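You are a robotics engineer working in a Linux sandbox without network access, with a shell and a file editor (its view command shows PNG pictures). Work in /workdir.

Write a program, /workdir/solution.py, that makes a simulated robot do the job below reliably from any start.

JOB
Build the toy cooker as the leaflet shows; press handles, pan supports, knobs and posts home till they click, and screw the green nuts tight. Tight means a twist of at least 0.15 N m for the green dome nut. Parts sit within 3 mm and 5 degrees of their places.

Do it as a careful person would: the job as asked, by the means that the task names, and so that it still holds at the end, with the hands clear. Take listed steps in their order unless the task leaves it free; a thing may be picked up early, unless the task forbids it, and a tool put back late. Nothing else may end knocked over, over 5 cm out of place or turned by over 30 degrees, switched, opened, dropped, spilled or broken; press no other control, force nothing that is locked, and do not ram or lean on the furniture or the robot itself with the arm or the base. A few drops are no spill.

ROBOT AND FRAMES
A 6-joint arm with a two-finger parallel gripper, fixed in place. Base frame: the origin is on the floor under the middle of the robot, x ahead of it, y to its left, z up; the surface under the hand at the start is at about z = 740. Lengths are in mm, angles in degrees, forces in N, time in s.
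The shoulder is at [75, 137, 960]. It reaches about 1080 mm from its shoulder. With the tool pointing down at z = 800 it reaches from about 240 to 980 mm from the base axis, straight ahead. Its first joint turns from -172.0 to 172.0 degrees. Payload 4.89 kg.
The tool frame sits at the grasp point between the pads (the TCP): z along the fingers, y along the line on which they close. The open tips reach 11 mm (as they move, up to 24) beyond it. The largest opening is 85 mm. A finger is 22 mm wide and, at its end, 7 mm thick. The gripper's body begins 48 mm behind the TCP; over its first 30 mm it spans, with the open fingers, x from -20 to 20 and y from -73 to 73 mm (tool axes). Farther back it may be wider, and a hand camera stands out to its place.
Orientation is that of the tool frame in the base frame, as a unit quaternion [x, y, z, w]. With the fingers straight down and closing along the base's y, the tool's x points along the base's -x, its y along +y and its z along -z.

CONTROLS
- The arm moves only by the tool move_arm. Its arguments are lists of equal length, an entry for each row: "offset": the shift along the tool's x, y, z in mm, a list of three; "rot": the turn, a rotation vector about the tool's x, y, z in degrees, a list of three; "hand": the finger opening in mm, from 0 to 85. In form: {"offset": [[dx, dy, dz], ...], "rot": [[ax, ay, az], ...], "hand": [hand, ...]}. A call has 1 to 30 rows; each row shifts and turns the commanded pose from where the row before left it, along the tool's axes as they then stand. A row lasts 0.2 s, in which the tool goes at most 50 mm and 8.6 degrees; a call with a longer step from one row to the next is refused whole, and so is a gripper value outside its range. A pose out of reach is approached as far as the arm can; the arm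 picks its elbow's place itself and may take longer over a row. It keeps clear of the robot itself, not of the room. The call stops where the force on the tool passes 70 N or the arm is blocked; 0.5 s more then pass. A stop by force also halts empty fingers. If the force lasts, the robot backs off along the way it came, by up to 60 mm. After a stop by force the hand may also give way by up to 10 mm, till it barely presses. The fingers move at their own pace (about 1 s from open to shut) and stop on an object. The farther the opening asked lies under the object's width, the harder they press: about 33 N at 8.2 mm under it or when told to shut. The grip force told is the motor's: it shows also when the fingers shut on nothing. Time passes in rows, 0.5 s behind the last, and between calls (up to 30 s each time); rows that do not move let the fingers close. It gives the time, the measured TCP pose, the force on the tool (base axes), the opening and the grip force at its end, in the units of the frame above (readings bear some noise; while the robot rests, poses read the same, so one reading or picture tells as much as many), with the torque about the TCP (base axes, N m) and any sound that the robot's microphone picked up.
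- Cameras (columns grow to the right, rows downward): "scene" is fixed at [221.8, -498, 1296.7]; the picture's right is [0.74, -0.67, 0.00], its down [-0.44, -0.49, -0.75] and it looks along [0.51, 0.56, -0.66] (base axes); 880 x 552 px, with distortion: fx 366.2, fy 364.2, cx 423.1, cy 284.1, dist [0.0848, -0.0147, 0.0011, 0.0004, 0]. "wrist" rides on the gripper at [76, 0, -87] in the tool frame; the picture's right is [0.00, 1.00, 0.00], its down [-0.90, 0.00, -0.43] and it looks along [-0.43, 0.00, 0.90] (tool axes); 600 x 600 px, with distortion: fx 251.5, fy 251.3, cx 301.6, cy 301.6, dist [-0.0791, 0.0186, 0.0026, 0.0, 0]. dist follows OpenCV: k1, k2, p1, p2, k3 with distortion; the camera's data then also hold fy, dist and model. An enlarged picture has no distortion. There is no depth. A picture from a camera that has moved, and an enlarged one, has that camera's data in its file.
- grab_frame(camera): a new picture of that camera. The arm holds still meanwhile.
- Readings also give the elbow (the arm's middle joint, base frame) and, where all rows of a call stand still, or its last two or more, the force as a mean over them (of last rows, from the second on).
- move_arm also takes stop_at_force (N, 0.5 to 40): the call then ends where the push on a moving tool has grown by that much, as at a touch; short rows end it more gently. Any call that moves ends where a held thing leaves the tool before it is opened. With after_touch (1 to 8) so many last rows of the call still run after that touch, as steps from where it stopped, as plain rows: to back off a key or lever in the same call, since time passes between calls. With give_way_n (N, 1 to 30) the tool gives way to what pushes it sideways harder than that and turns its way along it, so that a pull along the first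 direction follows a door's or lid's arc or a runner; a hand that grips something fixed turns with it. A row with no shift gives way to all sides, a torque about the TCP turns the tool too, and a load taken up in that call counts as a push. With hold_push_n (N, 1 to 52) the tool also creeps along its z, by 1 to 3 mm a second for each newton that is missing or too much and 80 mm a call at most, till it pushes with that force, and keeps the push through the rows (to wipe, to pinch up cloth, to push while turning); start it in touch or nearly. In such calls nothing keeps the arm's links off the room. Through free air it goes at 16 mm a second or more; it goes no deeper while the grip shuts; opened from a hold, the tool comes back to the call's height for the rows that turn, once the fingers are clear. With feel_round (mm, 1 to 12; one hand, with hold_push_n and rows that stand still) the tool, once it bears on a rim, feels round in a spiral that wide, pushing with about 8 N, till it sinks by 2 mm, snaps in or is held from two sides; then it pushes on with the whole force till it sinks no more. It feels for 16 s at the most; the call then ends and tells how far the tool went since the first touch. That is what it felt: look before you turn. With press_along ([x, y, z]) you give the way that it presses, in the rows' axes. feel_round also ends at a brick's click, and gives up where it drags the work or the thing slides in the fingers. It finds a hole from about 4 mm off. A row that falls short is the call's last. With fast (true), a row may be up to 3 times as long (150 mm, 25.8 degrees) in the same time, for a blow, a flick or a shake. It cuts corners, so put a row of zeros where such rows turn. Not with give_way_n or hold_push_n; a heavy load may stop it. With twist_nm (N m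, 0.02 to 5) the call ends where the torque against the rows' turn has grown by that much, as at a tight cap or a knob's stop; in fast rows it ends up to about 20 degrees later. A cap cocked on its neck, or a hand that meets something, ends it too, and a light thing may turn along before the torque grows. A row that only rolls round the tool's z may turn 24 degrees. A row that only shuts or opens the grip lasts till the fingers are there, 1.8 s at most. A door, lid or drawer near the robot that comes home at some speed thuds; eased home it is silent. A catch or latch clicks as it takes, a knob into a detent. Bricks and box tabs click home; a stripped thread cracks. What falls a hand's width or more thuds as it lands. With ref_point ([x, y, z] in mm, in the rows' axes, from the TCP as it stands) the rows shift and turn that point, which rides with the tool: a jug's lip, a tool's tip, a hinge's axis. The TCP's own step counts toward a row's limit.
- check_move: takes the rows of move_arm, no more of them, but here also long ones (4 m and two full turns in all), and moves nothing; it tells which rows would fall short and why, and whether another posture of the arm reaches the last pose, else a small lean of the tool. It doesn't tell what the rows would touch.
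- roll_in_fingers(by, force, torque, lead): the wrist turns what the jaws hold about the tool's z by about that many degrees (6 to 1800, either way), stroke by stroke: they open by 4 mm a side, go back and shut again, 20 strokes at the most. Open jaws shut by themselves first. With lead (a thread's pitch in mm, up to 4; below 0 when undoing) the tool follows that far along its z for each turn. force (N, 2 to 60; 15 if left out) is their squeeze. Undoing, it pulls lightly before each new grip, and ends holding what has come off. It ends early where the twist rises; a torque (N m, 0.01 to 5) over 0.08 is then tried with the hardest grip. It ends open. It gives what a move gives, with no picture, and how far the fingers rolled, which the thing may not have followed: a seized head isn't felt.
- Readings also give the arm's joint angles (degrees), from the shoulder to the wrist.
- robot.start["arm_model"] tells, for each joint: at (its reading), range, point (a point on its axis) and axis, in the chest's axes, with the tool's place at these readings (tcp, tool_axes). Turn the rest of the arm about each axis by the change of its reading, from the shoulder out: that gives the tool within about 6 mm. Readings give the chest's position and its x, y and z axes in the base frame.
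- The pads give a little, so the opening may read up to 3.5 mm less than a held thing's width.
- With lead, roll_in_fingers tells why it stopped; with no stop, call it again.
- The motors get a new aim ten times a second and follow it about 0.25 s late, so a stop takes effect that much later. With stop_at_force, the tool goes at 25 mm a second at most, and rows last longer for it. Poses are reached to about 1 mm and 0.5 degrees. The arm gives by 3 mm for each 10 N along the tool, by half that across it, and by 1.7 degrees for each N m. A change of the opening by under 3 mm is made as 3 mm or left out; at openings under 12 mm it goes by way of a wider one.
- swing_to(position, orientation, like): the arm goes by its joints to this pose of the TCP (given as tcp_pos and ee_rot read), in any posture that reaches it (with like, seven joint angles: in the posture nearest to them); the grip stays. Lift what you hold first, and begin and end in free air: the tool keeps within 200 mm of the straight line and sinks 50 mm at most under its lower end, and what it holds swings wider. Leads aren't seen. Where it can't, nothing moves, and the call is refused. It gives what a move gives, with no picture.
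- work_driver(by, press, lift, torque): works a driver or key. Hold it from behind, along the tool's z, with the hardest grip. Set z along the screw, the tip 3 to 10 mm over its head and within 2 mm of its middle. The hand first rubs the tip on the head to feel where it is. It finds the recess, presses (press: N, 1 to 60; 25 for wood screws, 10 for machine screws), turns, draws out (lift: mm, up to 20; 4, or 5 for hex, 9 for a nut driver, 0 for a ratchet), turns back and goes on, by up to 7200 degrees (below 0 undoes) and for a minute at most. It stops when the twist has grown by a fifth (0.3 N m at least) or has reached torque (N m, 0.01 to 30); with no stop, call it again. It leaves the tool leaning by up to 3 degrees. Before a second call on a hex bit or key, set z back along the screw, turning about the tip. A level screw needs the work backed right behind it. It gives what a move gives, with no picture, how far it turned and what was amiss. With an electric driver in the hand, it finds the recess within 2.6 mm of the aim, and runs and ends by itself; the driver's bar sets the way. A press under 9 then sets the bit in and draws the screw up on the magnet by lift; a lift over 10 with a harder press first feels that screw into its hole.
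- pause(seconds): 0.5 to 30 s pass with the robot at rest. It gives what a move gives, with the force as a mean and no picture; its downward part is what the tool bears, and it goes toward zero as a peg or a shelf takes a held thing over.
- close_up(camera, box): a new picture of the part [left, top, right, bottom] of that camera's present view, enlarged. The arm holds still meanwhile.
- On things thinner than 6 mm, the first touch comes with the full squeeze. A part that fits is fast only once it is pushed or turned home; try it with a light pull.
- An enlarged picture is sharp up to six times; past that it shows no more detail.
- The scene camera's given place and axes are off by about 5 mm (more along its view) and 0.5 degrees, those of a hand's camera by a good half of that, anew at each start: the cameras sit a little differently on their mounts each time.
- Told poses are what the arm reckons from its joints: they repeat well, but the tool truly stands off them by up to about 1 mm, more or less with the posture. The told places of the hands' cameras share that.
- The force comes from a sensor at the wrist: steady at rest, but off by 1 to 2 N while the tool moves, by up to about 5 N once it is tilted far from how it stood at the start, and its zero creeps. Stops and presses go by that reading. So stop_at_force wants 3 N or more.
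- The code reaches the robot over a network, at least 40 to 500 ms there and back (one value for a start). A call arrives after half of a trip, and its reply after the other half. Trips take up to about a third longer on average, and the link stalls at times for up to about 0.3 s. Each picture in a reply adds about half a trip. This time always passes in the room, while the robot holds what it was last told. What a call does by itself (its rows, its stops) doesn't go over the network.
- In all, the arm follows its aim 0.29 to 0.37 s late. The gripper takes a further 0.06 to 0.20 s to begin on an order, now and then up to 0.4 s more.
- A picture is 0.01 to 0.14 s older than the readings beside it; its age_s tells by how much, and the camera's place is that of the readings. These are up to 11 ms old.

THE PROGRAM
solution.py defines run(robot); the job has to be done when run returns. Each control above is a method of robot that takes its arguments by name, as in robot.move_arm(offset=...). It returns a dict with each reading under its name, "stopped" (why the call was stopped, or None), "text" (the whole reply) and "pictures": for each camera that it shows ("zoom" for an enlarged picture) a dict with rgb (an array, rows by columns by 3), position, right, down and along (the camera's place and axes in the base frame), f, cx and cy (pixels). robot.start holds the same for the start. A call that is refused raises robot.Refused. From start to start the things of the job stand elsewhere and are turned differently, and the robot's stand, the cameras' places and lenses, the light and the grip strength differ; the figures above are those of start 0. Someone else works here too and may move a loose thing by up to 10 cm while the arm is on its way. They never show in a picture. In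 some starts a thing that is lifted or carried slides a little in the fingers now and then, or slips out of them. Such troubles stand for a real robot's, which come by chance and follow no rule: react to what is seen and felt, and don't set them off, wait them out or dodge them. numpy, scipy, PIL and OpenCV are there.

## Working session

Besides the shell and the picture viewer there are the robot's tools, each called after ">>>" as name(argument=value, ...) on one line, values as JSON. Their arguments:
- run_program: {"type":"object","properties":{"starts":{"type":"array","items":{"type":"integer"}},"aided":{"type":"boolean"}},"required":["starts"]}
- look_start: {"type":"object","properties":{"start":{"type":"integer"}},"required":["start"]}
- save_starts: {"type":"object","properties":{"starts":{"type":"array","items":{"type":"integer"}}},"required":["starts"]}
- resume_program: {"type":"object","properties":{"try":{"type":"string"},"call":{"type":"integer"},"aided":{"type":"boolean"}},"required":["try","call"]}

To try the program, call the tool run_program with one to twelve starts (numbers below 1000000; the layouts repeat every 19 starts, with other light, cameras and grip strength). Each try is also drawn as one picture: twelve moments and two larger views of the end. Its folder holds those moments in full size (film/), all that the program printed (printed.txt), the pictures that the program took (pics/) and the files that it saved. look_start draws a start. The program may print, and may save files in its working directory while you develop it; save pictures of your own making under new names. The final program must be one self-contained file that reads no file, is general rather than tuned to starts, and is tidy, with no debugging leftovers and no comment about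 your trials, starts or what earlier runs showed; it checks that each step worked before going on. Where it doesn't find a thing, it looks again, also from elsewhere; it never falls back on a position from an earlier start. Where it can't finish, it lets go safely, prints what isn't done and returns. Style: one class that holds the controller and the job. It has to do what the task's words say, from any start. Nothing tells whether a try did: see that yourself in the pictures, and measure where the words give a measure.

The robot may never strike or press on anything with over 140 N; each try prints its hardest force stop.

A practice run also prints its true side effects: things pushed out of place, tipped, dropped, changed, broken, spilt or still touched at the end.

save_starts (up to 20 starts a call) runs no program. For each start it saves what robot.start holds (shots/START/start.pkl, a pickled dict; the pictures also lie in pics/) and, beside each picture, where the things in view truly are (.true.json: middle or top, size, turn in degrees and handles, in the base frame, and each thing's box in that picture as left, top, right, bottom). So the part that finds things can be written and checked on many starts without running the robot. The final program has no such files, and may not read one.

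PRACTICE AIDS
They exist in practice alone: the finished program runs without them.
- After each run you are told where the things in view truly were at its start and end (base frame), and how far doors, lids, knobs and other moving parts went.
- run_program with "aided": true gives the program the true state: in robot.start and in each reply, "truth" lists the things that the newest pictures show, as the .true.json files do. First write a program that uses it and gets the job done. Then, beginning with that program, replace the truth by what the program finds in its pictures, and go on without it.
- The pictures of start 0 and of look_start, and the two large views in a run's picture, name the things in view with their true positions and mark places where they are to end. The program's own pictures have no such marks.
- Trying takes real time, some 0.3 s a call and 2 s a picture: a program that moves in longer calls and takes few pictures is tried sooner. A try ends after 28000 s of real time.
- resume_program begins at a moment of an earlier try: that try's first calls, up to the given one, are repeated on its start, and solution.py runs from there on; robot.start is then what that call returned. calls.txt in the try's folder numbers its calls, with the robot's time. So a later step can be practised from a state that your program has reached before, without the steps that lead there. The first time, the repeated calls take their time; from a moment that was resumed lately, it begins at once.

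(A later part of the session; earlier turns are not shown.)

View /workdir/w/a.png

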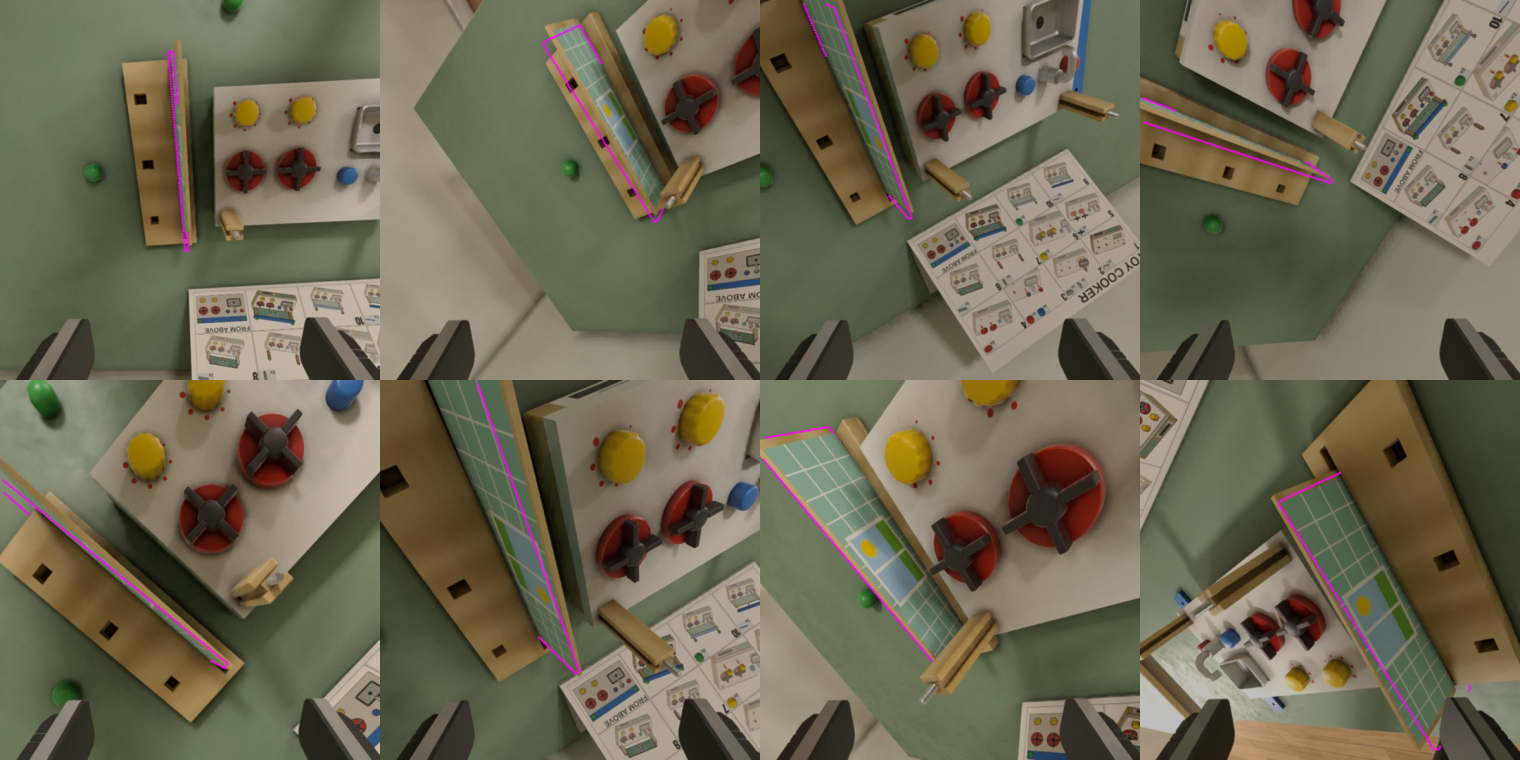

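```bash
cd /workdir; wc -l solution.py; python3 -c "import ast;ast.parse(open('solution.py').read())"; grep -n "open(\|pickle\|truth\|imwrite\|save(" solution.py | head; tail -15 solution.py
```

```text
2004 solution.py

    def build(self):
        """Builds the cooker, and looks at the end whether the parts that nothing holds still sit."""
        self.work()
        if not self.open_steps():
            for name in UNFASTENED:
                self.find(name).done = False
            self.work()
        self.withdraw()
        if self.open_steps():
            print("Not done:", ", ".join(name for name, _ in self.open_steps()))


def run(robot):
    CookerBuilder(robot).build()
```

>>> run_program(starts=[159,160,161,162,163,164,165,166,167,168,169,170])

```text
start 159: the program ran to its end; ended at 1589 s after 585 calls; force stops 0; side effects: none; picture: runs/056_start159/film.png
truly, at the start (base frame, mm): toy cooker body middle [607.0, -154.0, 779.0], turned 106.0 degrees; toy sink middle [642.0, 300.0, 756.0], turned 14.0 degrees; toy spout middle [856.0, -390.0, 748.0], turned -65.0 degrees; toy hob ring middle [442.0, 134.0, 745.0], turned 26.0 degrees; toy hob ring middle [523.0, 242.0, 745.0], turned -105.0 degrees; tiled back panel middle [515.0, -369.0, 788.0], turned -3.0 degrees; blue top rail middle [550.0, 60.0, 745.0], turned 1.0 degrees; red tap handle middle [409.0, -622.0, 749.0], turned 24.0 degrees; blue tap handle middle [691.0, 148.0, 749.0], turned -77.0 degrees; toy pan support middle [713.0, -477.0, 746.0], turned -61.0 degrees; toy cooker knob middle [415.0, -32.0, 749.0], turned 88.0 degrees; grooved post middle [513.0, -418.0, 807.0], turned -93.0 degrees; green dome nut middle [523.0, -498.0, 752.0], turned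 -45.0 degrees; toy pan support middle [706.0, -586.0, 746.0], turned 53.0 degrees; toy cooker knob middle [601.0, 169.0, 749.0], turned 102.0 degrees; grooved post middle [423.0, -414.0, 807.0], turned -93.0 degrees
truly, at the end (base frame, mm): toy cooker body middle [607.0, -154.0, 779.0], turned 106.0 degrees; toy sink middle [664.0, -226.0, 798.0], turned -74.0 degrees; toy spout middle [621.0, -238.0, 822.0], turned 107.0 degrees; toy hob ring middle [586.0, -126.0, 805.0], turned -62.0 degrees; toy hob ring middle [565.0, -53.0, 805.0], turned -167.0 degrees; tiled back panel middle [531.0, -175.0, 844.0], turned -74.0 degrees; blue top rail middle [532.0, -175.0, 895.0], turned -74.0 degrees; red tap handle middle [618.0, -284.0, 809.0], turned -17.0 degrees; blue tap handle middle [594.0, -201.0, 809.0], turned -105.0 degrees; toy pan support middle [586.0, -125.0, 817.0], turned -74.0 degrees; toy cooker knob middle [657.0, -105.0, 809.0], turned 88.0 degrees; grooved post middle [568.0, -302.0, 846.0], turned -74.0 degrees; green dome nut middle [495.0, -48.0, 913.0], turned -22.0 degrees; toy pan support middle [566.0, -53.0, 817.0], turned 106.0 degrees; toy cooker knob middle [637.0, -33.0, 809.0], turned 89.0 degrees; grooved post middle [495.0, -48.0, 846.0], turned -74.0 degrees

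start 160: the program ran to its end; ended at 1857 s after 652 calls; force stops 0; side effects: none; picture: runs/056_start160/film.png
truly, at the start (base frame, mm): toy cooker body middle [774.0, -155.0, 779.0], turned -8.0 degrees; toy sink middle [886.0, 412.0, 756.0], turned -88.0 degrees; toy spout middle [930.0, -457.0, 748.0], turned -13.0 degrees; toy hob ring middle [865.0, 231.0, 745.0], turned 45.0 degrees; toy hob ring middle [672.0, 405.0, 745.0], turned 96.0 degrees; tiled back panel middle [776.0, -314.0, 788.0], turned 1.0 degrees; blue top rail middle [725.0, 112.0, 745.0], turned -8.0 degrees; red tap handle middle [591.0, -376.0, 749.0], turned 110.0 degrees; blue tap handle middle [1049.0, 295.0, 749.0], turned -105.0 degrees; toy pan support middle [673.0, -614.0, 746.0], turned -174.0 degrees; toy cooker knob middle [666.0, 12.0, 749.0], turned -153.0 degrees; grooved post middle [777.0, -364.0, 807.0], turned -89.0 degrees; green dome nut middle [910.0, -577.0, 752.0], turned -82.0 degrees; toy pan support middle [778.0, -523.0, 746.0], turned -3.0 degrees; toy cooker knob middle [701.0, 233.0, 749.0], turned -8.0 degrees; grooved post middle [687.0, -365.0, 807.0], turned -89.0 degrees
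truly, at the end (base frame, mm): toy cooker body middle [774.0, -155.0, 779.0], turned -8.0 degrees; toy sink middle [685.0, -178.0, 798.0], turned 172.0 degrees; toy spout middle [691.0, -133.0, 822.0], turned -8.0 degrees; toy hob ring middle [808.0, -148.0, 805.0], turned 22.0 degrees; toy hob ring middle [882.0, -158.0, 805.0], turned 43.0 degrees; tiled back panel middle [785.0, -78.0, 844.0], turned -8.0 degrees; blue top rail middle [785.0, -78.0, 895.0], turned -8.0 degrees; red tap handle middle [651.0, -112.0, 809.0], turned 140.0 degrees; blue tap handle middle [736.0, -124.0, 809.0], turned -66.0 degrees; toy pan support middle [883.0, -158.0, 817.0], turned 172.0 degrees; toy cooker knob middle [872.0, -232.0, 809.0], turned -130.0 degrees; grooved post middle [655.0, -59.0, 846.0], turned -8.0 degrees; green dome nut middle [655.0, -59.0, 913.0], turned -71.0 degrees; toy pan support middle [808.0, -148.0, 817.0], turned -8.0 degrees; toy cooker knob middle [798.0, -221.0, 809.0], turned -78.0 degrees; grooved post middle [916.0, -96.0, 846.0], turned -8.0 degrees
Setback at the red handle: the red handle did not come between the fingers as meant
Setback at the blue handle: the blue handle slipped out of the fingers
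Setback at the rail: the rail does not sit as it should

start 161: the program ran to its end; ended at 1795 s after 784 calls; force stops 0; side effects: none; picture: runs/056_start161/film.png
truly, at the start (base frame, mm): toy cooker body middle [765.0, 50.0, 779.0], turned -90.0 degrees; toy sink middle [803.0, 317.0, 756.0], turned 39.0 degrees; toy spout middle [590.0, -206.0, 748.0], turned -114.0 degrees; toy hob ring middle [636.0, 454.0, 745.0], turned 179.0 degrees; toy hob ring middle [929.0, 170.0, 745.0], turned 73.0 degrees; tiled back panel middle [775.0, -151.0, 788.0], turned 6.0 degrees; blue top rail middle [596.0, 154.0, 745.0], turned 101.0 degrees; red tap handle middle [710.0, -305.0, 749.0], turned 178.0 degrees; blue tap handle middle [719.0, 254.0, 749.0], turned -9.0 degrees; toy pan support middle [788.0, -378.0, 746.0], turned 176.0 degrees; toy cooker knob middle [886.0, 443.0, 749.0], turned 169.0 degrees; grooved post middle [779.0, -201.0, 807.0], turned -84.0 degrees; green dome nut middle [662.0, -282.0, 752.0], turned -47.0 degrees; toy pan support middle [950.0, -333.0, 746.0], turned -155.0 degrees; toy cooker knob middle [710.0, 405.0, 749.0], turned -80.0 degrees; grooved post middle [690.0, -210.0, 807.0], turned -84.0 degrees
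truly, at the end (base frame, mm): toy cooker body middle [765.0, 50.0, 779.0], turned -90.0 degrees; toy sink middle [730.0, 136.0, 798.0], turned 90.0 degrees; toy spout middle [775.0, 135.0, 822.0], turned -89.0 degrees; toy hob ring middle [776.0, -58.0, 805.0], turned 88.0 degrees; toy hob ring middle [776.0, 17.0, 805.0], turned 57.0 degrees; tiled back panel middle [842.0, 51.0, 844.0], turned -90.0 degrees; blue top rail middle [842.0, 51.0, 895.0], turned 90.0 degrees; red tap handle middle [790.0, 178.0, 809.0], turned -108.0 degrees; blue tap handle middle [790.0, 92.0, 809.0], turned 35.0 degrees; toy pan support middle [777.0, -58.0, 817.0], turned -180.0 degrees; toy cooker knob middle [703.0, -58.0, 809.0], turned 140.0 degrees; grooved post middle [843.0, 182.0, 846.0], turned 90.0 degrees; green dome nut middle [843.0, 182.0, 913.0], turned -15.0 degrees; toy pan support middle [777.0, 17.0, 817.0], turned 180.0 degrees; toy cooker knob middle [703.0, 17.0, 809.0], turned -112.0 degrees; grooved post middle [843.0, -82.0, 846.0], turned -91.0 degrees
Setback at the panel: the panel did not go into its seat

start 162: the program ran to its end; ended at 1679 s after 617 calls; force stops 0; side effects: none; picture: runs/056_start162/film.png
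truly, at the start (base frame, mm): toy cooker body middle [720.0, -105.0, 779.0], turned -98.0 degrees; toy sink middle [652.0, 211.0, 756.0], turned 156.0 degrees; toy spout middle [911.0, -63.0, 748.0], turned -85.0 degrees; toy hob ring middle [937.0, 196.0, 745.0], turned -32.0 degrees; toy hob ring middle [789.0, 228.0, 745.0], turned -82.0 degrees; tiled back panel middle [776.0, -318.0, 788.0], turned -2.0 degrees; blue top rail middle [723.0, 113.0, 745.0], turned 7.0 degrees; red tap handle middle [577.0, -419.0, 749.0], turned 155.0 degrees; blue tap handle middle [801.0, 306.0, 749.0], turned -10.0 degrees; toy pan support middle [749.0, -575.0, 746.0], turned 158.0 degrees; toy cooker knob middle [883.0, 302.0, 749.0], turned -37.0 degrees; grooved post middle [774.0, -368.0, 807.0], turned -92.0 degrees; green dome nut middle [581.0, -486.0, 752.0], turned -102.0 degrees; toy pan support middle [652.0, -532.0, 746.0], turned -83.0 degrees; toy cooker knob middle [1030.0, 299.0, 749.0], turned -136.0 degrees; grooved post middle [684.0, -365.0, 807.0], turned -92.0 degrees
truly, at the end (base frame, mm): toy cooker body middle [720.0, -106.0, 779.0], turned -98.0 degrees; toy sink middle [698.0, -16.0, 798.0], turned 82.0 degrees; toy spout middle [742.0, -23.0, 822.0], turned -98.0 degrees; toy hob ring middle [727.0, -139.0, 805.0], turned -56.0 degrees; toy hob ring middle [716.0, -214.0, 805.0], turned -150.0 degrees; tiled back panel middle [797.0, -116.0, 844.0], turned -98.0 degrees; blue top rail middle [798.0, -116.0, 895.0], turned -98.0 degrees; red tap handle middle [763.0, 18.0, 809.0], turned -121.0 degrees; blue tap handle middle [751.0, -67.0, 809.0], turned -108.0 degrees; toy pan support middle [717.0, -214.0, 817.0], turned 172.0 degrees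; toy cooker knob middle [644.0, -204.0, 809.0], turned -88.0 degrees; grooved post middle [816.0, 14.0, 846.0], turned -98.0 degrees; green dome nut middle [816.0, 14.0, 913.0], turned -67.0 degrees; toy pan support middle [728.0, -140.0, 817.0], turned -98.0 degrees; toy cooker knob middle [654.0, -129.0, 809.0], turned -157.0 degrees; grooved post middle [779.0, -247.0, 846.0], turned -99.0 degrees
Setback at the support: the support is not where it was

start 163: the program ran to its end; ended at 1521 s after 569 calls; force stops 0; side effects: none; picture: runs/056_start163/film.png
truly, at the start (base frame, mm): toy cooker body middle [715.0, -18.0, 779.0], turned -89.0 degrees; toy sink middle [709.0, 511.0, 756.0], turned -48.0 degrees; toy spout middle [685.0, -517.0, 748.0], turned 51.0 degrees; toy hob ring middle [556.0, 11.0, 745.0], turned -62.0 degrees; toy hob ring middle [682.0, 366.0, 745.0], turned -10.0 degrees; tiled back panel middle [663.0, -221.0, 788.0], turned -7.0 degrees; blue top rail middle [779.0, 216.0, 745.0], turned 10.0 degrees; red tap handle middle [766.0, -349.0, 749.0], turned -151.0 degrees; blue tap handle middle [554.0, 381.0, 749.0], turned -154.0 degrees; toy pan support middle [884.0, -138.0, 746.0], turned -1.0 degrees; toy cooker knob middle [791.0, 301.0, 749.0], turned 176.0 degrees; grooved post middle [657.0, -271.0, 807.0], turned -97.0 degrees; green dome nut middle [968.0, -324.0, 752.0], turned -84.0 degrees; toy pan support middle [884.0, -244.0, 746.0], turned -96.0 degrees; toy cooker knob middle [799.0, 406.0, 749.0], turned -40.0 degrees; grooved post middle [568.0, -259.0, 807.0], turned -97.0 degrees
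truly, at the end (base frame, mm): toy cooker body middle [715.0, -18.0, 779.0], turned -89.0 degrees; toy sink middle [679.0, 67.0, 798.0], turned -89.0 degrees; toy spout middle [724.0, 67.0, 822.0], turned -89.0 degrees; toy hob ring middle [727.0, -51.0, 805.0], turned -63.0 degrees; toy hob ring middle [729.0, -126.0, 805.0], turned -72.0 degrees; tiled back panel middle [794.0, -18.0, 844.0], turned -89.0 degrees; blue top rail middle [793.0, -17.0, 895.0], turned -90.0 degrees; red tap handle middle [739.0, 110.0, 809.0], turned 179.0 degrees; blue tap handle middle [740.0, 24.0, 809.0], turned 131.0 degrees; toy pan support middle [728.0, -51.0, 817.0], turned -89.0 degrees; toy cooker knob middle [655.0, -127.0, 809.0], turned 133.0 degrees; grooved post middle [792.0, 115.0, 846.0], turned -90.0 degrees; green dome nut middle [792.0, 115.0, 913.0], turned -65.0 degrees; toy pan support middle [729.0, -126.0, 817.0], turned -89.0 degrees; toy cooker knob middle [654.0, -52.0, 809.0], turned -67.0 degrees; grooved post middle [795.0, -149.0, 846.0], turned -90.0 degrees
Setback at the rail: the rail slipped out of the fingers

start 164: the program ran to its end; ended at 1563 s after 562 calls; force stops 0; side effects: none; picture: runs/056_start164/film.png
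truly, at the start (base frame, mm): toy cooker body middle [686.0, -45.0, 779.0], turned -85.0 degrees; toy sink middle [730.0, 251.0, 756.0], turned -96.0 degrees; toy spout middle [840.0, -302.0, 748.0], turned -70.0 degrees; toy hob ring middle [492.0, 304.0, 745.0], turned 154.0 degrees; toy hob ring middle [466.0, 65.0, 745.0], turned -23.0 degrees; tiled back panel middle [615.0, -260.0, 788.0], turned 0.0 degrees; blue top rail middle [600.0, 160.0, 745.0], turned 1.0 degrees; red tap handle middle [434.0, -333.0, 749.0], turned 60.0 degrees; blue tap handle middle [650.0, 454.0, 749.0], turned -152.0 degrees; toy pan support middle [657.0, -428.0, 746.0], turned -150.0 degrees; toy cooker knob middle [502.0, 221.0, 749.0], turned 178.0 degrees; grooved post middle [615.0, -310.0, 807.0], turned -90.0 degrees; green dome nut middle [469.0, -115.0, 752.0], turned -98.0 degrees; toy pan support middle [872.0, -460.0, 746.0], turned -27.0 degrees; toy cooker knob middle [542.0, -123.0, 749.0], turned 95.0 degrees; grooved post middle [525.0, -310.0, 807.0], turned -90.0 degrees
truly, at the end (base frame, mm): toy cooker body middle [686.0, -45.0, 779.0], turned -85.0 degrees; toy sink middle [644.0, 36.0, 798.0], turned 95.0 degrees; toy spout middle [688.0, 41.0, 822.0], turned -84.0 degrees; toy hob ring middle [708.0, -151.0, 805.0], turned 56.0 degrees; toy hob ring middle [701.0, -77.0, 805.0], turned -34.0 degrees; tiled back panel middle [764.0, -37.0, 844.0], turned -85.0 degrees; blue top rail middle [763.0, -38.0, 895.0], turned -85.0 degrees; red tap handle middle [699.0, 85.0, 809.0], turned 65.0 degrees; blue tap handle middle [707.0, -1.0, 809.0], turned 137.0 degrees; toy pan support middle [701.0, -77.0, 817.0], turned -175.0 degrees; toy cooker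 knob middle [627.0, -84.0, 809.0], turned 78.0 degrees; grooved post middle [752.0, 94.0, 846.0], turned -84.0 degrees; green dome nut middle [776.0, -169.0, 913.0], turned -107.0 degrees; toy pan support middle [708.0, -151.0, 817.0], turned 5.0 degrees; toy cooker knob middle [634.0, -158.0, 809.0], turned 71.0 degrees; grooved post middle [776.0, -169.0, 846.0], turned -85.0 degrees
Setback at the red handle: the red handle did not come between the fingers as meant

start 165: the program ran to its end; ended at 1595 s after 528 calls; force stops 0; side effects: none; picture: runs/056_start165/film.png
truly, at the start (base frame, mm): toy cooker body middle [560.0, -157.0, 779.0], turned 152.0 degrees; toy sink middle [670.0, 308.0, 756.0], turned -81.0 degrees; toy spout middle [741.0, -582.0, 748.0], turned 76.0 degrees; toy hob ring middle [707.0, 164.0, 745.0], turned 77.0 degrees; toy hob ring middle [886.0, 243.0, 745.0], turned 60.0 degrees; tiled back panel middle [605.0, -365.0, 788.0], turned 0.0 degrees; blue top rail middle [607.0, 71.0, 745.0], turned 1.0 degrees; red tap handle middle [568.0, -663.0, 749.0], turned 51.0 degrees; blue tap handle middle [588.0, 241.0, 749.0], turned 107.0 degrees; toy pan support middle [563.0, -545.0, 746.0], turned 47.0 degrees; toy cooker knob middle [638.0, 214.0, 749.0], turned 73.0 degrees; grooved post middle [605.0, -415.0, 807.0], turned -90.0 degrees; green dome nut middle [664.0, -489.0, 752.0], turned 47.0 degrees; toy pan support middle [852.0, -472.0, 746.0], turned -4.0 degrees; toy cooker knob middle [434.0, 223.0, 749.0], turned -63.0 degrees; grooved post middle [515.0, -415.0, 807.0], turned -90.0 degrees
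truly, at the end (base frame, mm): toy cooker body middle [559.0, -157.0, 779.0], turned 152.0 degrees; toy sink middle [651.0, -166.0, 798.0], turned 153.0 degrees; toy spout middle [630.0, -205.0, 822.0], turned 153.0 degrees; toy hob ring middle [524.0, -152.0, 805.0], turned 49.0 degrees; toy hob ring middle [458.0, -118.0, 805.0], turned 18.0 degrees; tiled back panel middle [523.0, -226.0, 844.0], turned -28.0 degrees; blue top rail middle [523.0, -226.0, 895.0], turned -28.0 degrees; red tap handle middle [661.0, -239.0, 809.0], turned 38.0 degrees; blue tap handle middle [585.0, -199.0, 809.0], turned 141.0 degrees; toy pan support middle [524.0, -152.0, 817.0], turned 62.0 degrees; toy cooker knob middle [559.0, -87.0, 809.0], turned 76.0 degrees; grooved post middle [640.0, -287.0, 846.0], turned -28.0 degrees; green dome nut middle [640.0, -287.0, 913.0], turned 26.0 degrees; toy pan support middle [458.0, -118.0, 817.0], turned -27.0 degrees; toy cooker knob middle [492.0, -52.0, 809.0], turned -60.0 degrees; grooved post middle [406.0, -165.0, 846.0], turned -27.0 degrees

start 166: the program ran to its end; ended at 1575 s after 535 calls; force stops 0; side effects: none; picture: runs/056_start166/film.png
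truly, at the start (base frame, mm): toy cooker body middle [730.0, 60.0, 779.0], turned -87.0 degrees; toy sink middle [753.0, 354.0, 756.0], turned -4.0 degrees; toy spout middle [946.0, -306.0, 748.0], turned 78.0 degrees; toy hob ring middle [576.0, 541.0, 745.0], turned 173.0 degrees; toy hob ring middle [595.0, 345.0, 745.0], turned 35.0 degrees; tiled back panel middle [687.0, -147.0, 788.0], turned -5.0 degrees; blue top rail middle [688.0, 270.0, 745.0], turned 1.0 degrees; red tap handle middle [627.0, -267.0, 749.0], turned 44.0 degrees; blue tap handle middle [850.0, 378.0, 749.0], turned -169.0 degrees; toy pan support middle [699.0, -393.0, 746.0], turned -100.0 degrees; toy cooker knob middle [496.0, 249.0, 749.0], turned -109.0 degrees; grooved post middle [682.0, -197.0, 807.0], turned -95.0 degrees; green dome nut middle [708.0, -294.0, 752.0], turned -19.0 degrees; toy pan support middle [479.0, -175.0, 746.0], turned -156.0 degrees; toy cooker knob middle [496.0, 347.0, 749.0], turned -91.0 degrees; grooved post middle [593.0, -189.0, 807.0], turned -95.0 degrees
truly, at the end (base frame, mm): toy cooker body middle [730.0, 60.0, 779.0], turned -87.0 degrees; toy sink middle [691.0, 142.0, 798.0], turned -87.0 degrees; toy spout middle [735.0, 145.0, 822.0], turned -86.0 degrees; toy hob ring middle [747.0, -48.0, 805.0], turned 86.0 degrees; toy hob ring middle [744.0, 27.0, 805.0], turned -37.0 degrees; tiled back panel middle [808.0, 64.0, 844.0], turned -87.0 degrees; blue top rail middle [807.0, 64.0, 895.0], turned -87.0 degrees; red tap handle middle [749.0, 189.0, 809.0], turned 2.0 degrees; blue tap handle middle [753.0, 103.0, 809.0], turned 134.0 degrees; toy pan support middle [744.0, 27.0, 817.0], turned -87.0 degrees; toy cooker knob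 middle [674.0, -51.0, 809.0], turned -134.0 degrees; grooved post middle [801.0, 196.0, 846.0], turned 93.0 degrees; green dome nut middle [815.0, -68.0, 913.0], turned -13.0 degrees; toy pan support middle [748.0, -47.0, 817.0], turned -177.0 degrees; toy cooker knob middle [670.0, 24.0, 809.0], turned -134.0 degrees; grooved post middle [815.0, -68.0, 846.0], turned -87.0 degrees
Setback at the red handle: the red handle did not come between the fingers as meant

start 167: the program ran to its end; ended at 1467 s after 505 calls; force stops 0; side effects: tc tap on the floor; picture: runs/056_start167/film.png
truly, at the start (base frame, mm): toy cooker body middle [609.0, -150.0, 779.0], turned -107.0 degrees; toy sink middle [729.0, 180.0, 756.0], turned -52.0 degrees; toy spout middle [540.0, -578.0, 748.0], turned -154.0 degrees; toy hob ring middle [601.0, 249.0, 745.0], turned 8.0 degrees; toy hob ring middle [798.0, -36.0, 745.0], turned 170.0 degrees; tiled back panel middle [670.0, -401.0, 788.0], turned -1.0 degrees; blue top rail middle [619.0, 85.0, 745.0], turned 2.0 degrees; red tap handle middle [494.0, -385.0, 749.0], turned 113.0 degrees; blue tap handle middle [821.0, 235.0, 749.0], turned 102.0 degrees; toy pan support middle [848.0, -672.0, 746.0], turned 9.0 degrees; toy cooker knob middle [936.0, 156.0, 749.0], turned 5.0 degrees; grooved post middle [669.0, -451.0, 807.0], turned -91.0 degrees; green dome nut middle [713.0, -645.0, 752.0], turned -104.0 degrees; toy pan support middle [885.0, -529.0, 746.0], turned 1.0 degrees; toy cooker knob middle [815.0, 166.0, 749.0], turned 110.0 degrees; grooved post middle [579.0, -449.0, 807.0], turned -91.0 degrees
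truly, at the end (base frame, mm): toy cooker body middle [607.0, -151.0, 779.0], turned -106.0 degrees; toy sink middle [597.0, -59.0, 798.0], turned -106.0 degrees; toy spout middle [172.0, -447.0, 8.0], turned -2.0 degrees; toy hob ring middle [601.0, 249.0, 745.0], turned 8.0 degrees; toy hob ring middle [798.0, -36.0, 745.0], turned 170.0 degrees; tiled back panel middle [670.0, -401.0, 788.0], turned -1.0 degrees; blue top rail middle [619.0, 85.0, 745.0], turned 2.0 degrees; red tap handle middle [494.0, -385.0, 749.0], turned 113.0 degrees; blue tap handle middle [821.0, 235.0, 749.0], turned 102.0 degrees; toy pan support middle [848.0, -672.0, 746.0], turned 9.0 degrees; toy cooker knob middle [936.0, 156.0, 749.0], turned 5.0 degrees; grooved post middle [669.0, -451.0, 807.0], turned -91.0 degrees; green dome nut middle [713.0, -645.0, 752.0], turned -104.0 degrees; toy pan support middle [885.0, -529.0, 746.0], turned 1.0 degrees; toy cooker knob middle [815.0, 166.0, 749.0], turned 110.0 degrees; grooved post middle [579.0, -449.0, 807.0], turned -91.0 degrees
Setback at the spout: the spout does not sit as it should
Setback at the spout: the spout is not in sight
Setback at the spout: the spout is not in sight
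Setback at the spout: the spout is not in sight
Setback at the spout: the spout is not in sight
Setback at the spout: the spout is not in sight
Setback at the spout: the spout is not in sight
Setback at the spout: the spout is not in sight
Not done: spout, red handle, blue handle, ring, ring, support, support, knob, knob, post, post, panel, rail, nut, nut

start 168: the program ran to its end; ended at 1803 s after 686 calls; force stops 0; side effects: none; picture: runs/056_start168/film.png
truly, at the start (base frame, mm): toy cooker body middle [753.0, 16.0, 779.0], turned 12.0 degrees; toy sink middle [887.0, 337.0, 756.0], turned -113.0 degrees; toy spout middle [1058.0, -238.0, 748.0], turned -117.0 degrees; toy hob ring middle [621.0, 446.0, 745.0], turned -161.0 degrees; toy hob ring middle [716.0, 294.0, 745.0], turned 6.0 degrees; tiled back panel middle [813.0, -184.0, 788.0], turned -5.0 degrees; blue top rail middle [712.0, 209.0, 745.0], turned -173.0 degrees; red tap handle middle [887.0, -335.0, 749.0], turned 37.0 degrees; blue tap handle middle [940.0, 427.0, 749.0], turned 37.0 degrees; toy pan support middle [815.0, -352.0, 746.0], turned 93.0 degrees; toy cooker knob middle [571.0, 348.0, 749.0], turned -80.0 degrees; grooved post middle [809.0, -234.0, 807.0], turned -95.0 degrees; green dome nut middle [847.0, -541.0, 752.0], turned -119.0 degrees; toy pan support middle [689.0, -362.0, 746.0], turned 176.0 degrees; toy cooker knob middle [625.0, 324.0, 749.0], turned 129.0 degrees; grooved post middle [720.0, -227.0, 807.0], turned -95.0 degrees
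truly, at the end (base frame, mm): toy cooker body middle [752.0, 16.0, 779.0], turned 12.0 degrees; toy sink middle [676.0, -34.0, 798.0], turned -169.0 degrees; toy spout middle [667.0, 9.0, 822.0], turned 12.0 degrees; toy hob ring middle [782.0, 35.0, 805.0], turned 166.0 degrees; toy hob ring middle [855.0, 50.0, 805.0], turned -38.0 degrees; tiled back panel middle [737.0, 93.0, 844.0], turned 12.0 degrees; blue top rail middle [735.0, 92.0, 895.0], turned -168.0 degrees; red tap handle middle [621.0, 15.0, 809.0], turned 18.0 degrees; blue tap handle middle [705.0, 33.0, 809.0], turned 74.0 degrees; toy pan support middle [855.0, 50.0, 817.0], turned 101.0 degrees; toy cooker knob middle [870.0, -23.0, 809.0], turned -129.0 degrees; grooved post middle [607.0, 66.0, 846.0], turned 11.0 degrees; green dome nut middle [865.0, 119.0, 913.0], turned -89.0 degrees; toy pan support middle [782.0, 35.0, 817.0], turned -169.0 degrees; toy cooker knob middle [796.0, -38.0, 809.0], turned 102.0 degrees; grooved post middle [865.0, 119.0, 846.0], turned 12.0 degrees
Setback at the spout: the spout does not sit as it should
Setback at the rail: the rail slipped out of the fingers
Setback at the rail: the rail slipped out of the fingers

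start 169: the program ran to its end; ended at 1500 s after 558 calls; force stops 0; side effects: none; picture: runs/056_start169/film.png
truly, at the start (base frame, mm): toy cooker body middle [715.0, -100.0, 779.0], turned -90.0 degrees; toy sink middle [911.0, 166.0, 756.0], turned 15.0 degrees; toy spout middle [554.0, -177.0, 748.0], turned -144.0 degrees; toy hob ring middle [848.0, 372.0, 745.0], turned -63.0 degrees; toy hob ring middle [620.0, 234.0, 745.0], turned 9.0 degrees; tiled back panel middle [716.0, -329.0, 788.0], turned -3.0 degrees; blue top rail middle [686.0, 113.0, 745.0], turned -8.0 degrees; red tap handle middle [825.0, -458.0, 749.0], turned 15.0 degrees; blue tap handle middle [832.0, 210.0, 749.0], turned 17.0 degrees; toy pan support middle [862.0, -206.0, 746.0], turned 61.0 degrees; toy cooker knob middle [869.0, 40.0, 749.0], turned 117.0 degrees; grooved post middle [714.0, -379.0, 807.0], turned -93.0 degrees; green dome nut middle [742.0, -467.0, 752.0], turned 148.0 degrees; toy pan support middle [613.0, -467.0, 746.0], turned -12.0 degrees; toy cooker knob middle [663.0, 336.0, 749.0], turned -12.0 degrees; grooved post middle [624.0, -375.0, 807.0], turned -93.0 degrees
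truly, at the end (base frame, mm): toy cooker body middle [715.0, -100.0, 779.0], turned -90.0 degrees; toy sink middle [680.0, -16.0, 798.0], turned -91.0 degrees; toy spout middle [725.0, -15.0, 822.0], turned -90.0 degrees; toy hob ring middle [727.0, -209.0, 805.0], turned -125.0 degrees; toy hob ring middle [727.0, -134.0, 805.0], turned -36.0 degrees; tiled back panel middle [793.0, -100.0, 844.0], turned -90.0 degrees; blue top rail middle [793.0, -100.0, 895.0], turned -90.0 degrees; red tap handle middle [740.0, 28.0, 809.0], turned 119.0 degrees; blue tap handle middle [740.0, -58.0, 809.0], turned -28.0 degrees; toy pan support middle [727.0, -208.0, 817.0], turned 0.0 degrees; toy cooker knob middle [653.0, -133.0, 809.0], turned 87.0 degrees; grooved post middle [793.0, 32.0, 846.0], turned -90.0 degrees; green dome nut middle [793.0, 32.0, 913.0], turned 164.0 degrees; toy pan support middle [727.0, -133.0, 817.0], turned -1.0 degrees; toy cooker knob middle [653.0, -208.0, 809.0], turned -57.0 degrees; grooved post middle [793.0, -232.0, 846.0], turned -90.0 degrees
Setback at the red handle: the red handle did not come between the fingers as meant
Setback at the support: the support slipped out of the fingers

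start 170: the program ran to its end; ended at 1598 s after 536 calls; force stops 0; side effects: none; picture: runs/056_start170/film.png
truly, at the start (base frame, mm): toy cooker body middle [666.0, -103.0, 779.0], turned -91.0 degrees; toy sink middle [794.0, 216.0, 756.0], turned 173.0 degrees; toy spout middle [908.0, -523.0, 748.0], turned 168.0 degrees; toy hob ring middle [568.0, 226.0, 745.0], turned -102.0 degrees; toy hob ring middle [991.0, 161.0, 745.0], turned 162.0 degrees; tiled back panel middle [714.0, -305.0, 788.0], turned 0.0 degrees; blue top rail middle [694.0, 110.0, 745.0], turned -7.0 degrees; red tap handle middle [869.0, -118.0, 749.0], turned -137.0 degrees; blue tap handle middle [914.0, 281.0, 749.0], turned 32.0 degrees; toy pan support middle [804.0, -473.0, 746.0], turned 84.0 degrees; toy cooker knob middle [706.0, 209.0, 749.0], turned 131.0 degrees; grooved post middle [714.0, -355.0, 807.0], turned -90.0 degrees; green dome nut middle [756.0, -656.0, 752.0], turned 56.0 degrees; toy pan support middle [624.0, -514.0, 746.0], turned -180.0 degrees; toy cooker knob middle [699.0, 279.0, 749.0], turned -97.0 degrees; grooved post middle [624.0, -354.0, 807.0], turned -90.0 degrees
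truly, at the end (base frame, mm): toy cooker body middle [666.0, -103.0, 779.0], turned -91.0 degrees; toy sink middle [632.0, -18.0, 798.0], turned 88.0 degrees; toy spout middle [677.0, -19.0, 822.0], turned -91.0 degrees; toy hob ring middle [678.0, -136.0, 805.0], turned -147.0 degrees; toy hob ring middle [677.0, -212.0, 805.0], turned 109.0 degrees; tiled back panel middle [745.0, -104.0, 844.0], turned -91.0 degrees; blue top rail middle [745.0, -104.0, 895.0], turned -91.0 degrees; red tap handle middle [693.0, 24.0, 809.0], turned -77.0 degrees; blue tap handle middle [692.0, -62.0, 809.0], turned -30.0 degrees; toy pan support middle [677.0, -212.0, 817.0], turned 90.0 degrees; toy cooker knob middle [603.0, -211.0, 809.0], turned 103.0 degrees; grooved post middle [746.0, 28.0, 846.0], turned -91.0 degrees; green dome nut middle [746.0, 28.0, 913.0], turned 75.0 degrees; toy pan support middle [678.0, -137.0, 817.0], turned 179.0 degrees; toy cooker knob middle [604.0, -136.0, 809.0], turned -168.0 degrees; grooved post middle [743.0, -236.0, 846.0], turned -91.0 degrees
Setback at the ring: the ring slipped out of the fingers
```

```bash
cd /workdir; cat w/chk.py; for s in 159 160 161 162 163 164 165 166 167 168 169 170; do echo "== $s rolls: $(grep -c roll_in_fingers runs/056_start$s/calls.txt) notdone: $(grep -c 'Not done' runs/056_start$s/printed.txt)"; done; ls runs/056_start167 runs/056_start167/film
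```

```text
import numpy as np,sys
# per start: body x y turn | sink x y z turn | spout x y z turn | ring ring | panel(turn) | rail(turn) | red | blue | support(turn) | knob | post(turn) | nut | support(turn) | knob | post(turn)
NAMES=['sink','spout','ring','ring','panel','rail','red','blue','support','knob','post','nut','support','knob','post']
SEATS=dict(sink=([(-85,-35)],798,180),spout=([(-85,10)],822,360),ring=([(33,12),(108,12)],805,0),panel=([(0,78)],844,180),rail=([(0,78)],895,180),
 red=([(-128,25)],809,0),blue=([(-42,25)],809,0),support=([(33,12),(108,12)],817,90),knob=([(33,-62),(108,-62)],809,0),post=([(-132,78),(132,78)],846,180),nut=([(-132,78),(132,78)],913,0))
for line in sys.stdin:
    if not line.strip(): continue
    parts=[np.array(p.split(),float) for p in line.split('|')]
    s,bx,by,bt=parts[0]; c,sn=np.cos(np.radians(bt)),np.sin(np.radians(bt)); worst=(0,''); wa=(0,''); used=set()
    assert len(parts)==16,(s,len(parts))
    for n,p in zip(NAMES,parts[1:]):
        dx,dy=p[0]-bx,p[1]-by; q=np.array([dx*c+dy*sn,-dx*sn+dy*c]); seats,z,sym=SEATS[n]
        k=int(np.argmin([np.hypot(*(q-t)) for t in seats])); used.add((n,k))
        worst=max(worst,(round(float(np.linalg.norm([*(q-seats[k]),p[2]-z])),1),n))
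        if sym: wa=max(wa,(abs((p[3]-bt+sym/2)%sym-sym/2),n))
    print(int(s),'worst mm',worst,'worst deg',wa,'seats',len(used))
== 159 rolls: 6 notdone: 0
== 160 rolls: 6 notdone: 0
== 161 rolls: 6 notdone: 0
== 162 rolls: 6 notdone: 0
== 163 rolls: 6 notdone: 0
== 164 rolls: 6 notdone: 0
== 165 rolls: 6 notdone: 0
== 166 rolls: 6 notdone: 0
== 167 rolls: 0 notdone: 1
== 168 rolls: 6 notdone: 0
== 169 rolls: 6 notdone: 0
== 170 rolls: 6 notdone: 0
runs/056_start167:
calls.txt
film
film.png
pics
printed.txt
solution.py

runs/056_start167/film:
00_0s.png
01_42s.png
02_92s.png
03_149s.png
04_214s.png
05_325s.png
06_456s.png
07_662s.png
08_862s.png
09_1076s.png
10_1267s.png
11_1467s.png
```

```bash
cd /workdir; cp solution.py w/final_056.py; python3 w/chk.py <<'E'
159 607 -154 106|664 -226 798 -74|621 -238 822 107|586 -126 805|565 -53 805|531 -175 844 -74|532 -175 895 -74|618 -284 809|594 -201 809|586 -125 817 -74|657 -105 809|568 -302 846 -74|495 -48 913|566 -53 817 106|637 -33 809|495 -48 846 -74
160 774 -155 -8|685 -178 798 172|691 -133 822 -8|808 -148 805|882 -158 805|785 -78 844 -8|785 -78 895 -8|651 -112 809|736 -124 809|883 -158 817 172|872 -232 809|655 -59 846 -8|655 -59 913|808 -148 817 -8|798 -221 809|916 -96 846 -8
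161 765 50 -90|730 136 798 90|775 135 822 -89|776 -58 805|776 17 805|842 51 844 -90|842 51 895 90|790 178 809|790 92 809|777 -58 817 -180|703 -58 809|843 182 846 90|843 182 913|777 17 817 180|703 17 809|843 -82 846 -91
162 720 -106 -98|698 -16 798 82|742 -23 822 -98|727 -139 805|716 -214 805|797 -116 844 -98|798 -116 895 -98|763 18 809|751 -67 809|717 -214 817 172|644 -204 809|816 14 846 -98|816 14 913|728 -140 817 -98|654 -129 809|779 -247 846 -99
163 715 -18 -89|679 67 798 -89|724 67 822 -89|727 -51 805|729 -126 805|794 -18 844 -89|793 -17 895 -90|739 110 809|740 24 809|728 -51 817 -89|655 -127 809|792 115 846 -90|792 115 913|729 -126 817 -89|654 -52 809|795 -149 846 -90
164 686 -45 -85|644 36 798 95|688 41 822 -84|708 -151 805|701 -77 805|764 -37 844 -85|763 -38 895 -85|699 85 809|707 -1 809|701 -77 817 -175|627 -84 809|752 94 846 -84|776 -169 913|708 -151 817 5|634 -158 809|776 -169 846 -85
165 559 -157 152|651 -166 798 153|630 -205 822 153|524 -152 805|458 -118 805|523 -226 844 -28|523 -226 895 -28|661 -239 809|585 -199 809|524 -152 817 62|559 -87 809|640 -287 846 -28|640 -287 913|458 -118 817 -27|492 -52 809|406 -165 846 -27
166 730 60 -87|691 142 798 -87|735 145 822 -86|747 -48 805|744 27 805|808 64 844 -87|807 64 895 -87|749 189 809|753 103 809|744 27 817 -87|674 -51 809|801 196 846 93|815 -68 913|748 -47 817 -177|670 24 809|815 -68 846 -87
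168 752 16 12|676 -34 798 -169|667 9 822 12|782 35 805|855 50 805|737 93 844 12|735 92 895 -168|621 15 809|705 33 809|855 50 817 101|870 -23 809|607 66 846 11|865 119 913|782 35 817 -169|796 -38 809|865 119 846 12
169 715 -100 -90|680 -16 798 -91|725 -15 822 -90|727 -209 805|727 -134 805|793 -100 844 -90|793 -100 895 -90|740 28 809|740 -58 809|727 -208 817 0|653 -133 809|793 32 846 -90|793 32 913|727 -133 817 -1|653 -208 809|793 -232 846 -90
170 666 -103 -91|632 -18 798 88|677 -19 822 -91|678 -136 805|677 -212 805|745 -104 844 -91|745 -104 895 -91|693 24 809|692 -62 809|677 -212 817 90|603 -211 809|746 28 846 -91|746 28 913|678 -137 817 179|604 -136 809|743 -236 846 -91
E
cat w/mont.py; head -80 runs/056_start167/calls.txt | cut -c1-220
```

```text
159 worst mm (1.1, 'panel') worst deg (np.float64(1.0), 'spout') seats 15
160 worst mm (0.9, 'post') worst deg (np.float64(0.0), 'support') seats 15
161 worst mm (1.4, 'rail') worst deg (np.float64(1.0), 'spout') seats 15
162 worst mm (1.4, 'ring') worst deg (np.float64(1.0), 'post') seats 15
163 worst mm (1.7, 'panel') worst deg (np.float64(1.0), 'rail') seats 15
164 worst mm (1.2, 'panel') worst deg (np.float64(1.0), 'spout') seats 15
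165 worst mm (1.4, 'post') worst deg (np.float64(1.0), 'support') seats 15
166 worst mm (1.1, 'sink') worst deg (np.float64(1.0), 'spout') seats 15
168 worst mm (1.9, 'sink') worst deg (np.float64(1.0), 'support') seats 15
169 worst mm (1.0, 'sink') worst deg (np.float64(1.0), 'support') seats 15
170 worst mm (1.4, 'post') worst deg (np.float64(1.0), 'support') seats 15
import sys,glob
from PIL import Image, ImageDraw
import os
def mont(fs,out,cols=3,size=600,rot=0):
    rows=(len(fs)+cols-1)//cols
    W=Image.new('RGB',(cols*size,rows*size))
    for i,f in enumerate(fs):
        im=Image.open(f).convert('RGB')
        if rot: im=im.rotate(rot)
        im.thumbnail((size,size))
        ImageDraw.Draw(im).text((3,3),os.path.basename(f),fill=(255,0,255),font_size=14)
        W.paste(im,((i%cols)*size,(i//cols)*size))
    W.save(out)
if __name__=='__main__':
    out=sys.argv[1]; cols=int(sys.argv[2]); size=int(sys.argv[3]); rot=int(sys.argv[4])
    mont(sys.argv[5:],out,cols,size,rot)
1 2.5 s move_arm
2 2.6 s grab_frame
3 5.9 s move_arm
4 6.0 s grab_frame
5 9.3 s move_arm
6 9.4 s grab_frame
7 12.0 s move_arm
8 12.0 s grab_frame
9 15.4 s move_arm
10 15.4 s grab_frame
11 18.8 s move_arm
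12 18.9 s grab_frame
13 28.5 s move_arm
14 29.7 s move_arm
15 29.8 s grab_frame
16 32.4 s move_arm
17 35.1 s move_arm
18 35.1 s grab_frame
19 38.7 s move_arm
20 38.8 s grab_frame
21 41.5 s move_arm
22 44.2 s move_arm
23 44.3 s grab_frame
24 47.8 s move_arm
25 47.9 s grab_frame
26 51.1 s move_arm
27 51.1 s grab_frame
28 69.5 s move_arm
29 75.1 s move_arm
30 75.1 s close_up
31 77.3 s move_arm
32 80.5 s move_arm
33 82.6 s move_arm
34 83.6 s move_arm
35 86.9 s move_arm
36 90.0 s move_arm
37 92.0 s move_arm
38 92.0 s close_up
39 93.3 s grab_frame
40 95.4 s move_arm
41 96.7 s move_arm
42 97.9 s move_arm
43 99.2 s move_arm
44 101.8 s move_arm
45 103.6 s move_arm
46 105.7 s move_arm
47 105.8 s close_up
48 110.8 s move_arm
49 118.2 s move_arm
50 118.3 s close_up
51 120.4 s move_arm
52 123.6 s move_arm
53 125.5 s move_arm
54 126.5 s move_arm
55 129.8 s move_arm
56 131.1 s move_arm
57 133.0 s move_arm
58 133.1 s close_up
59 135.7 s move_arm
60 138.6 s move_arm
61 140.5 s move_arm
62 142.5 s move_arm
63 149.4 s move_arm
64 150.9 s move_arm
65 153.2 s move_arm
66 153.3 s close_up
67 155.3 s move_arm
68 158.5 s move_arm
69 160.4 s move_arm
70 161.4 s move_arm
71 164.7 s move_arm
72 172.2 s move_arm
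73 173.8 s move_arm
74 175.9 s move_arm
75 175.9 s close_up
76 177.0 s grab_frame
77 179.3 s move_arm
78 180.5 s move_arm
79 181.8 s move_arm
80 183.7 s move_arm
```

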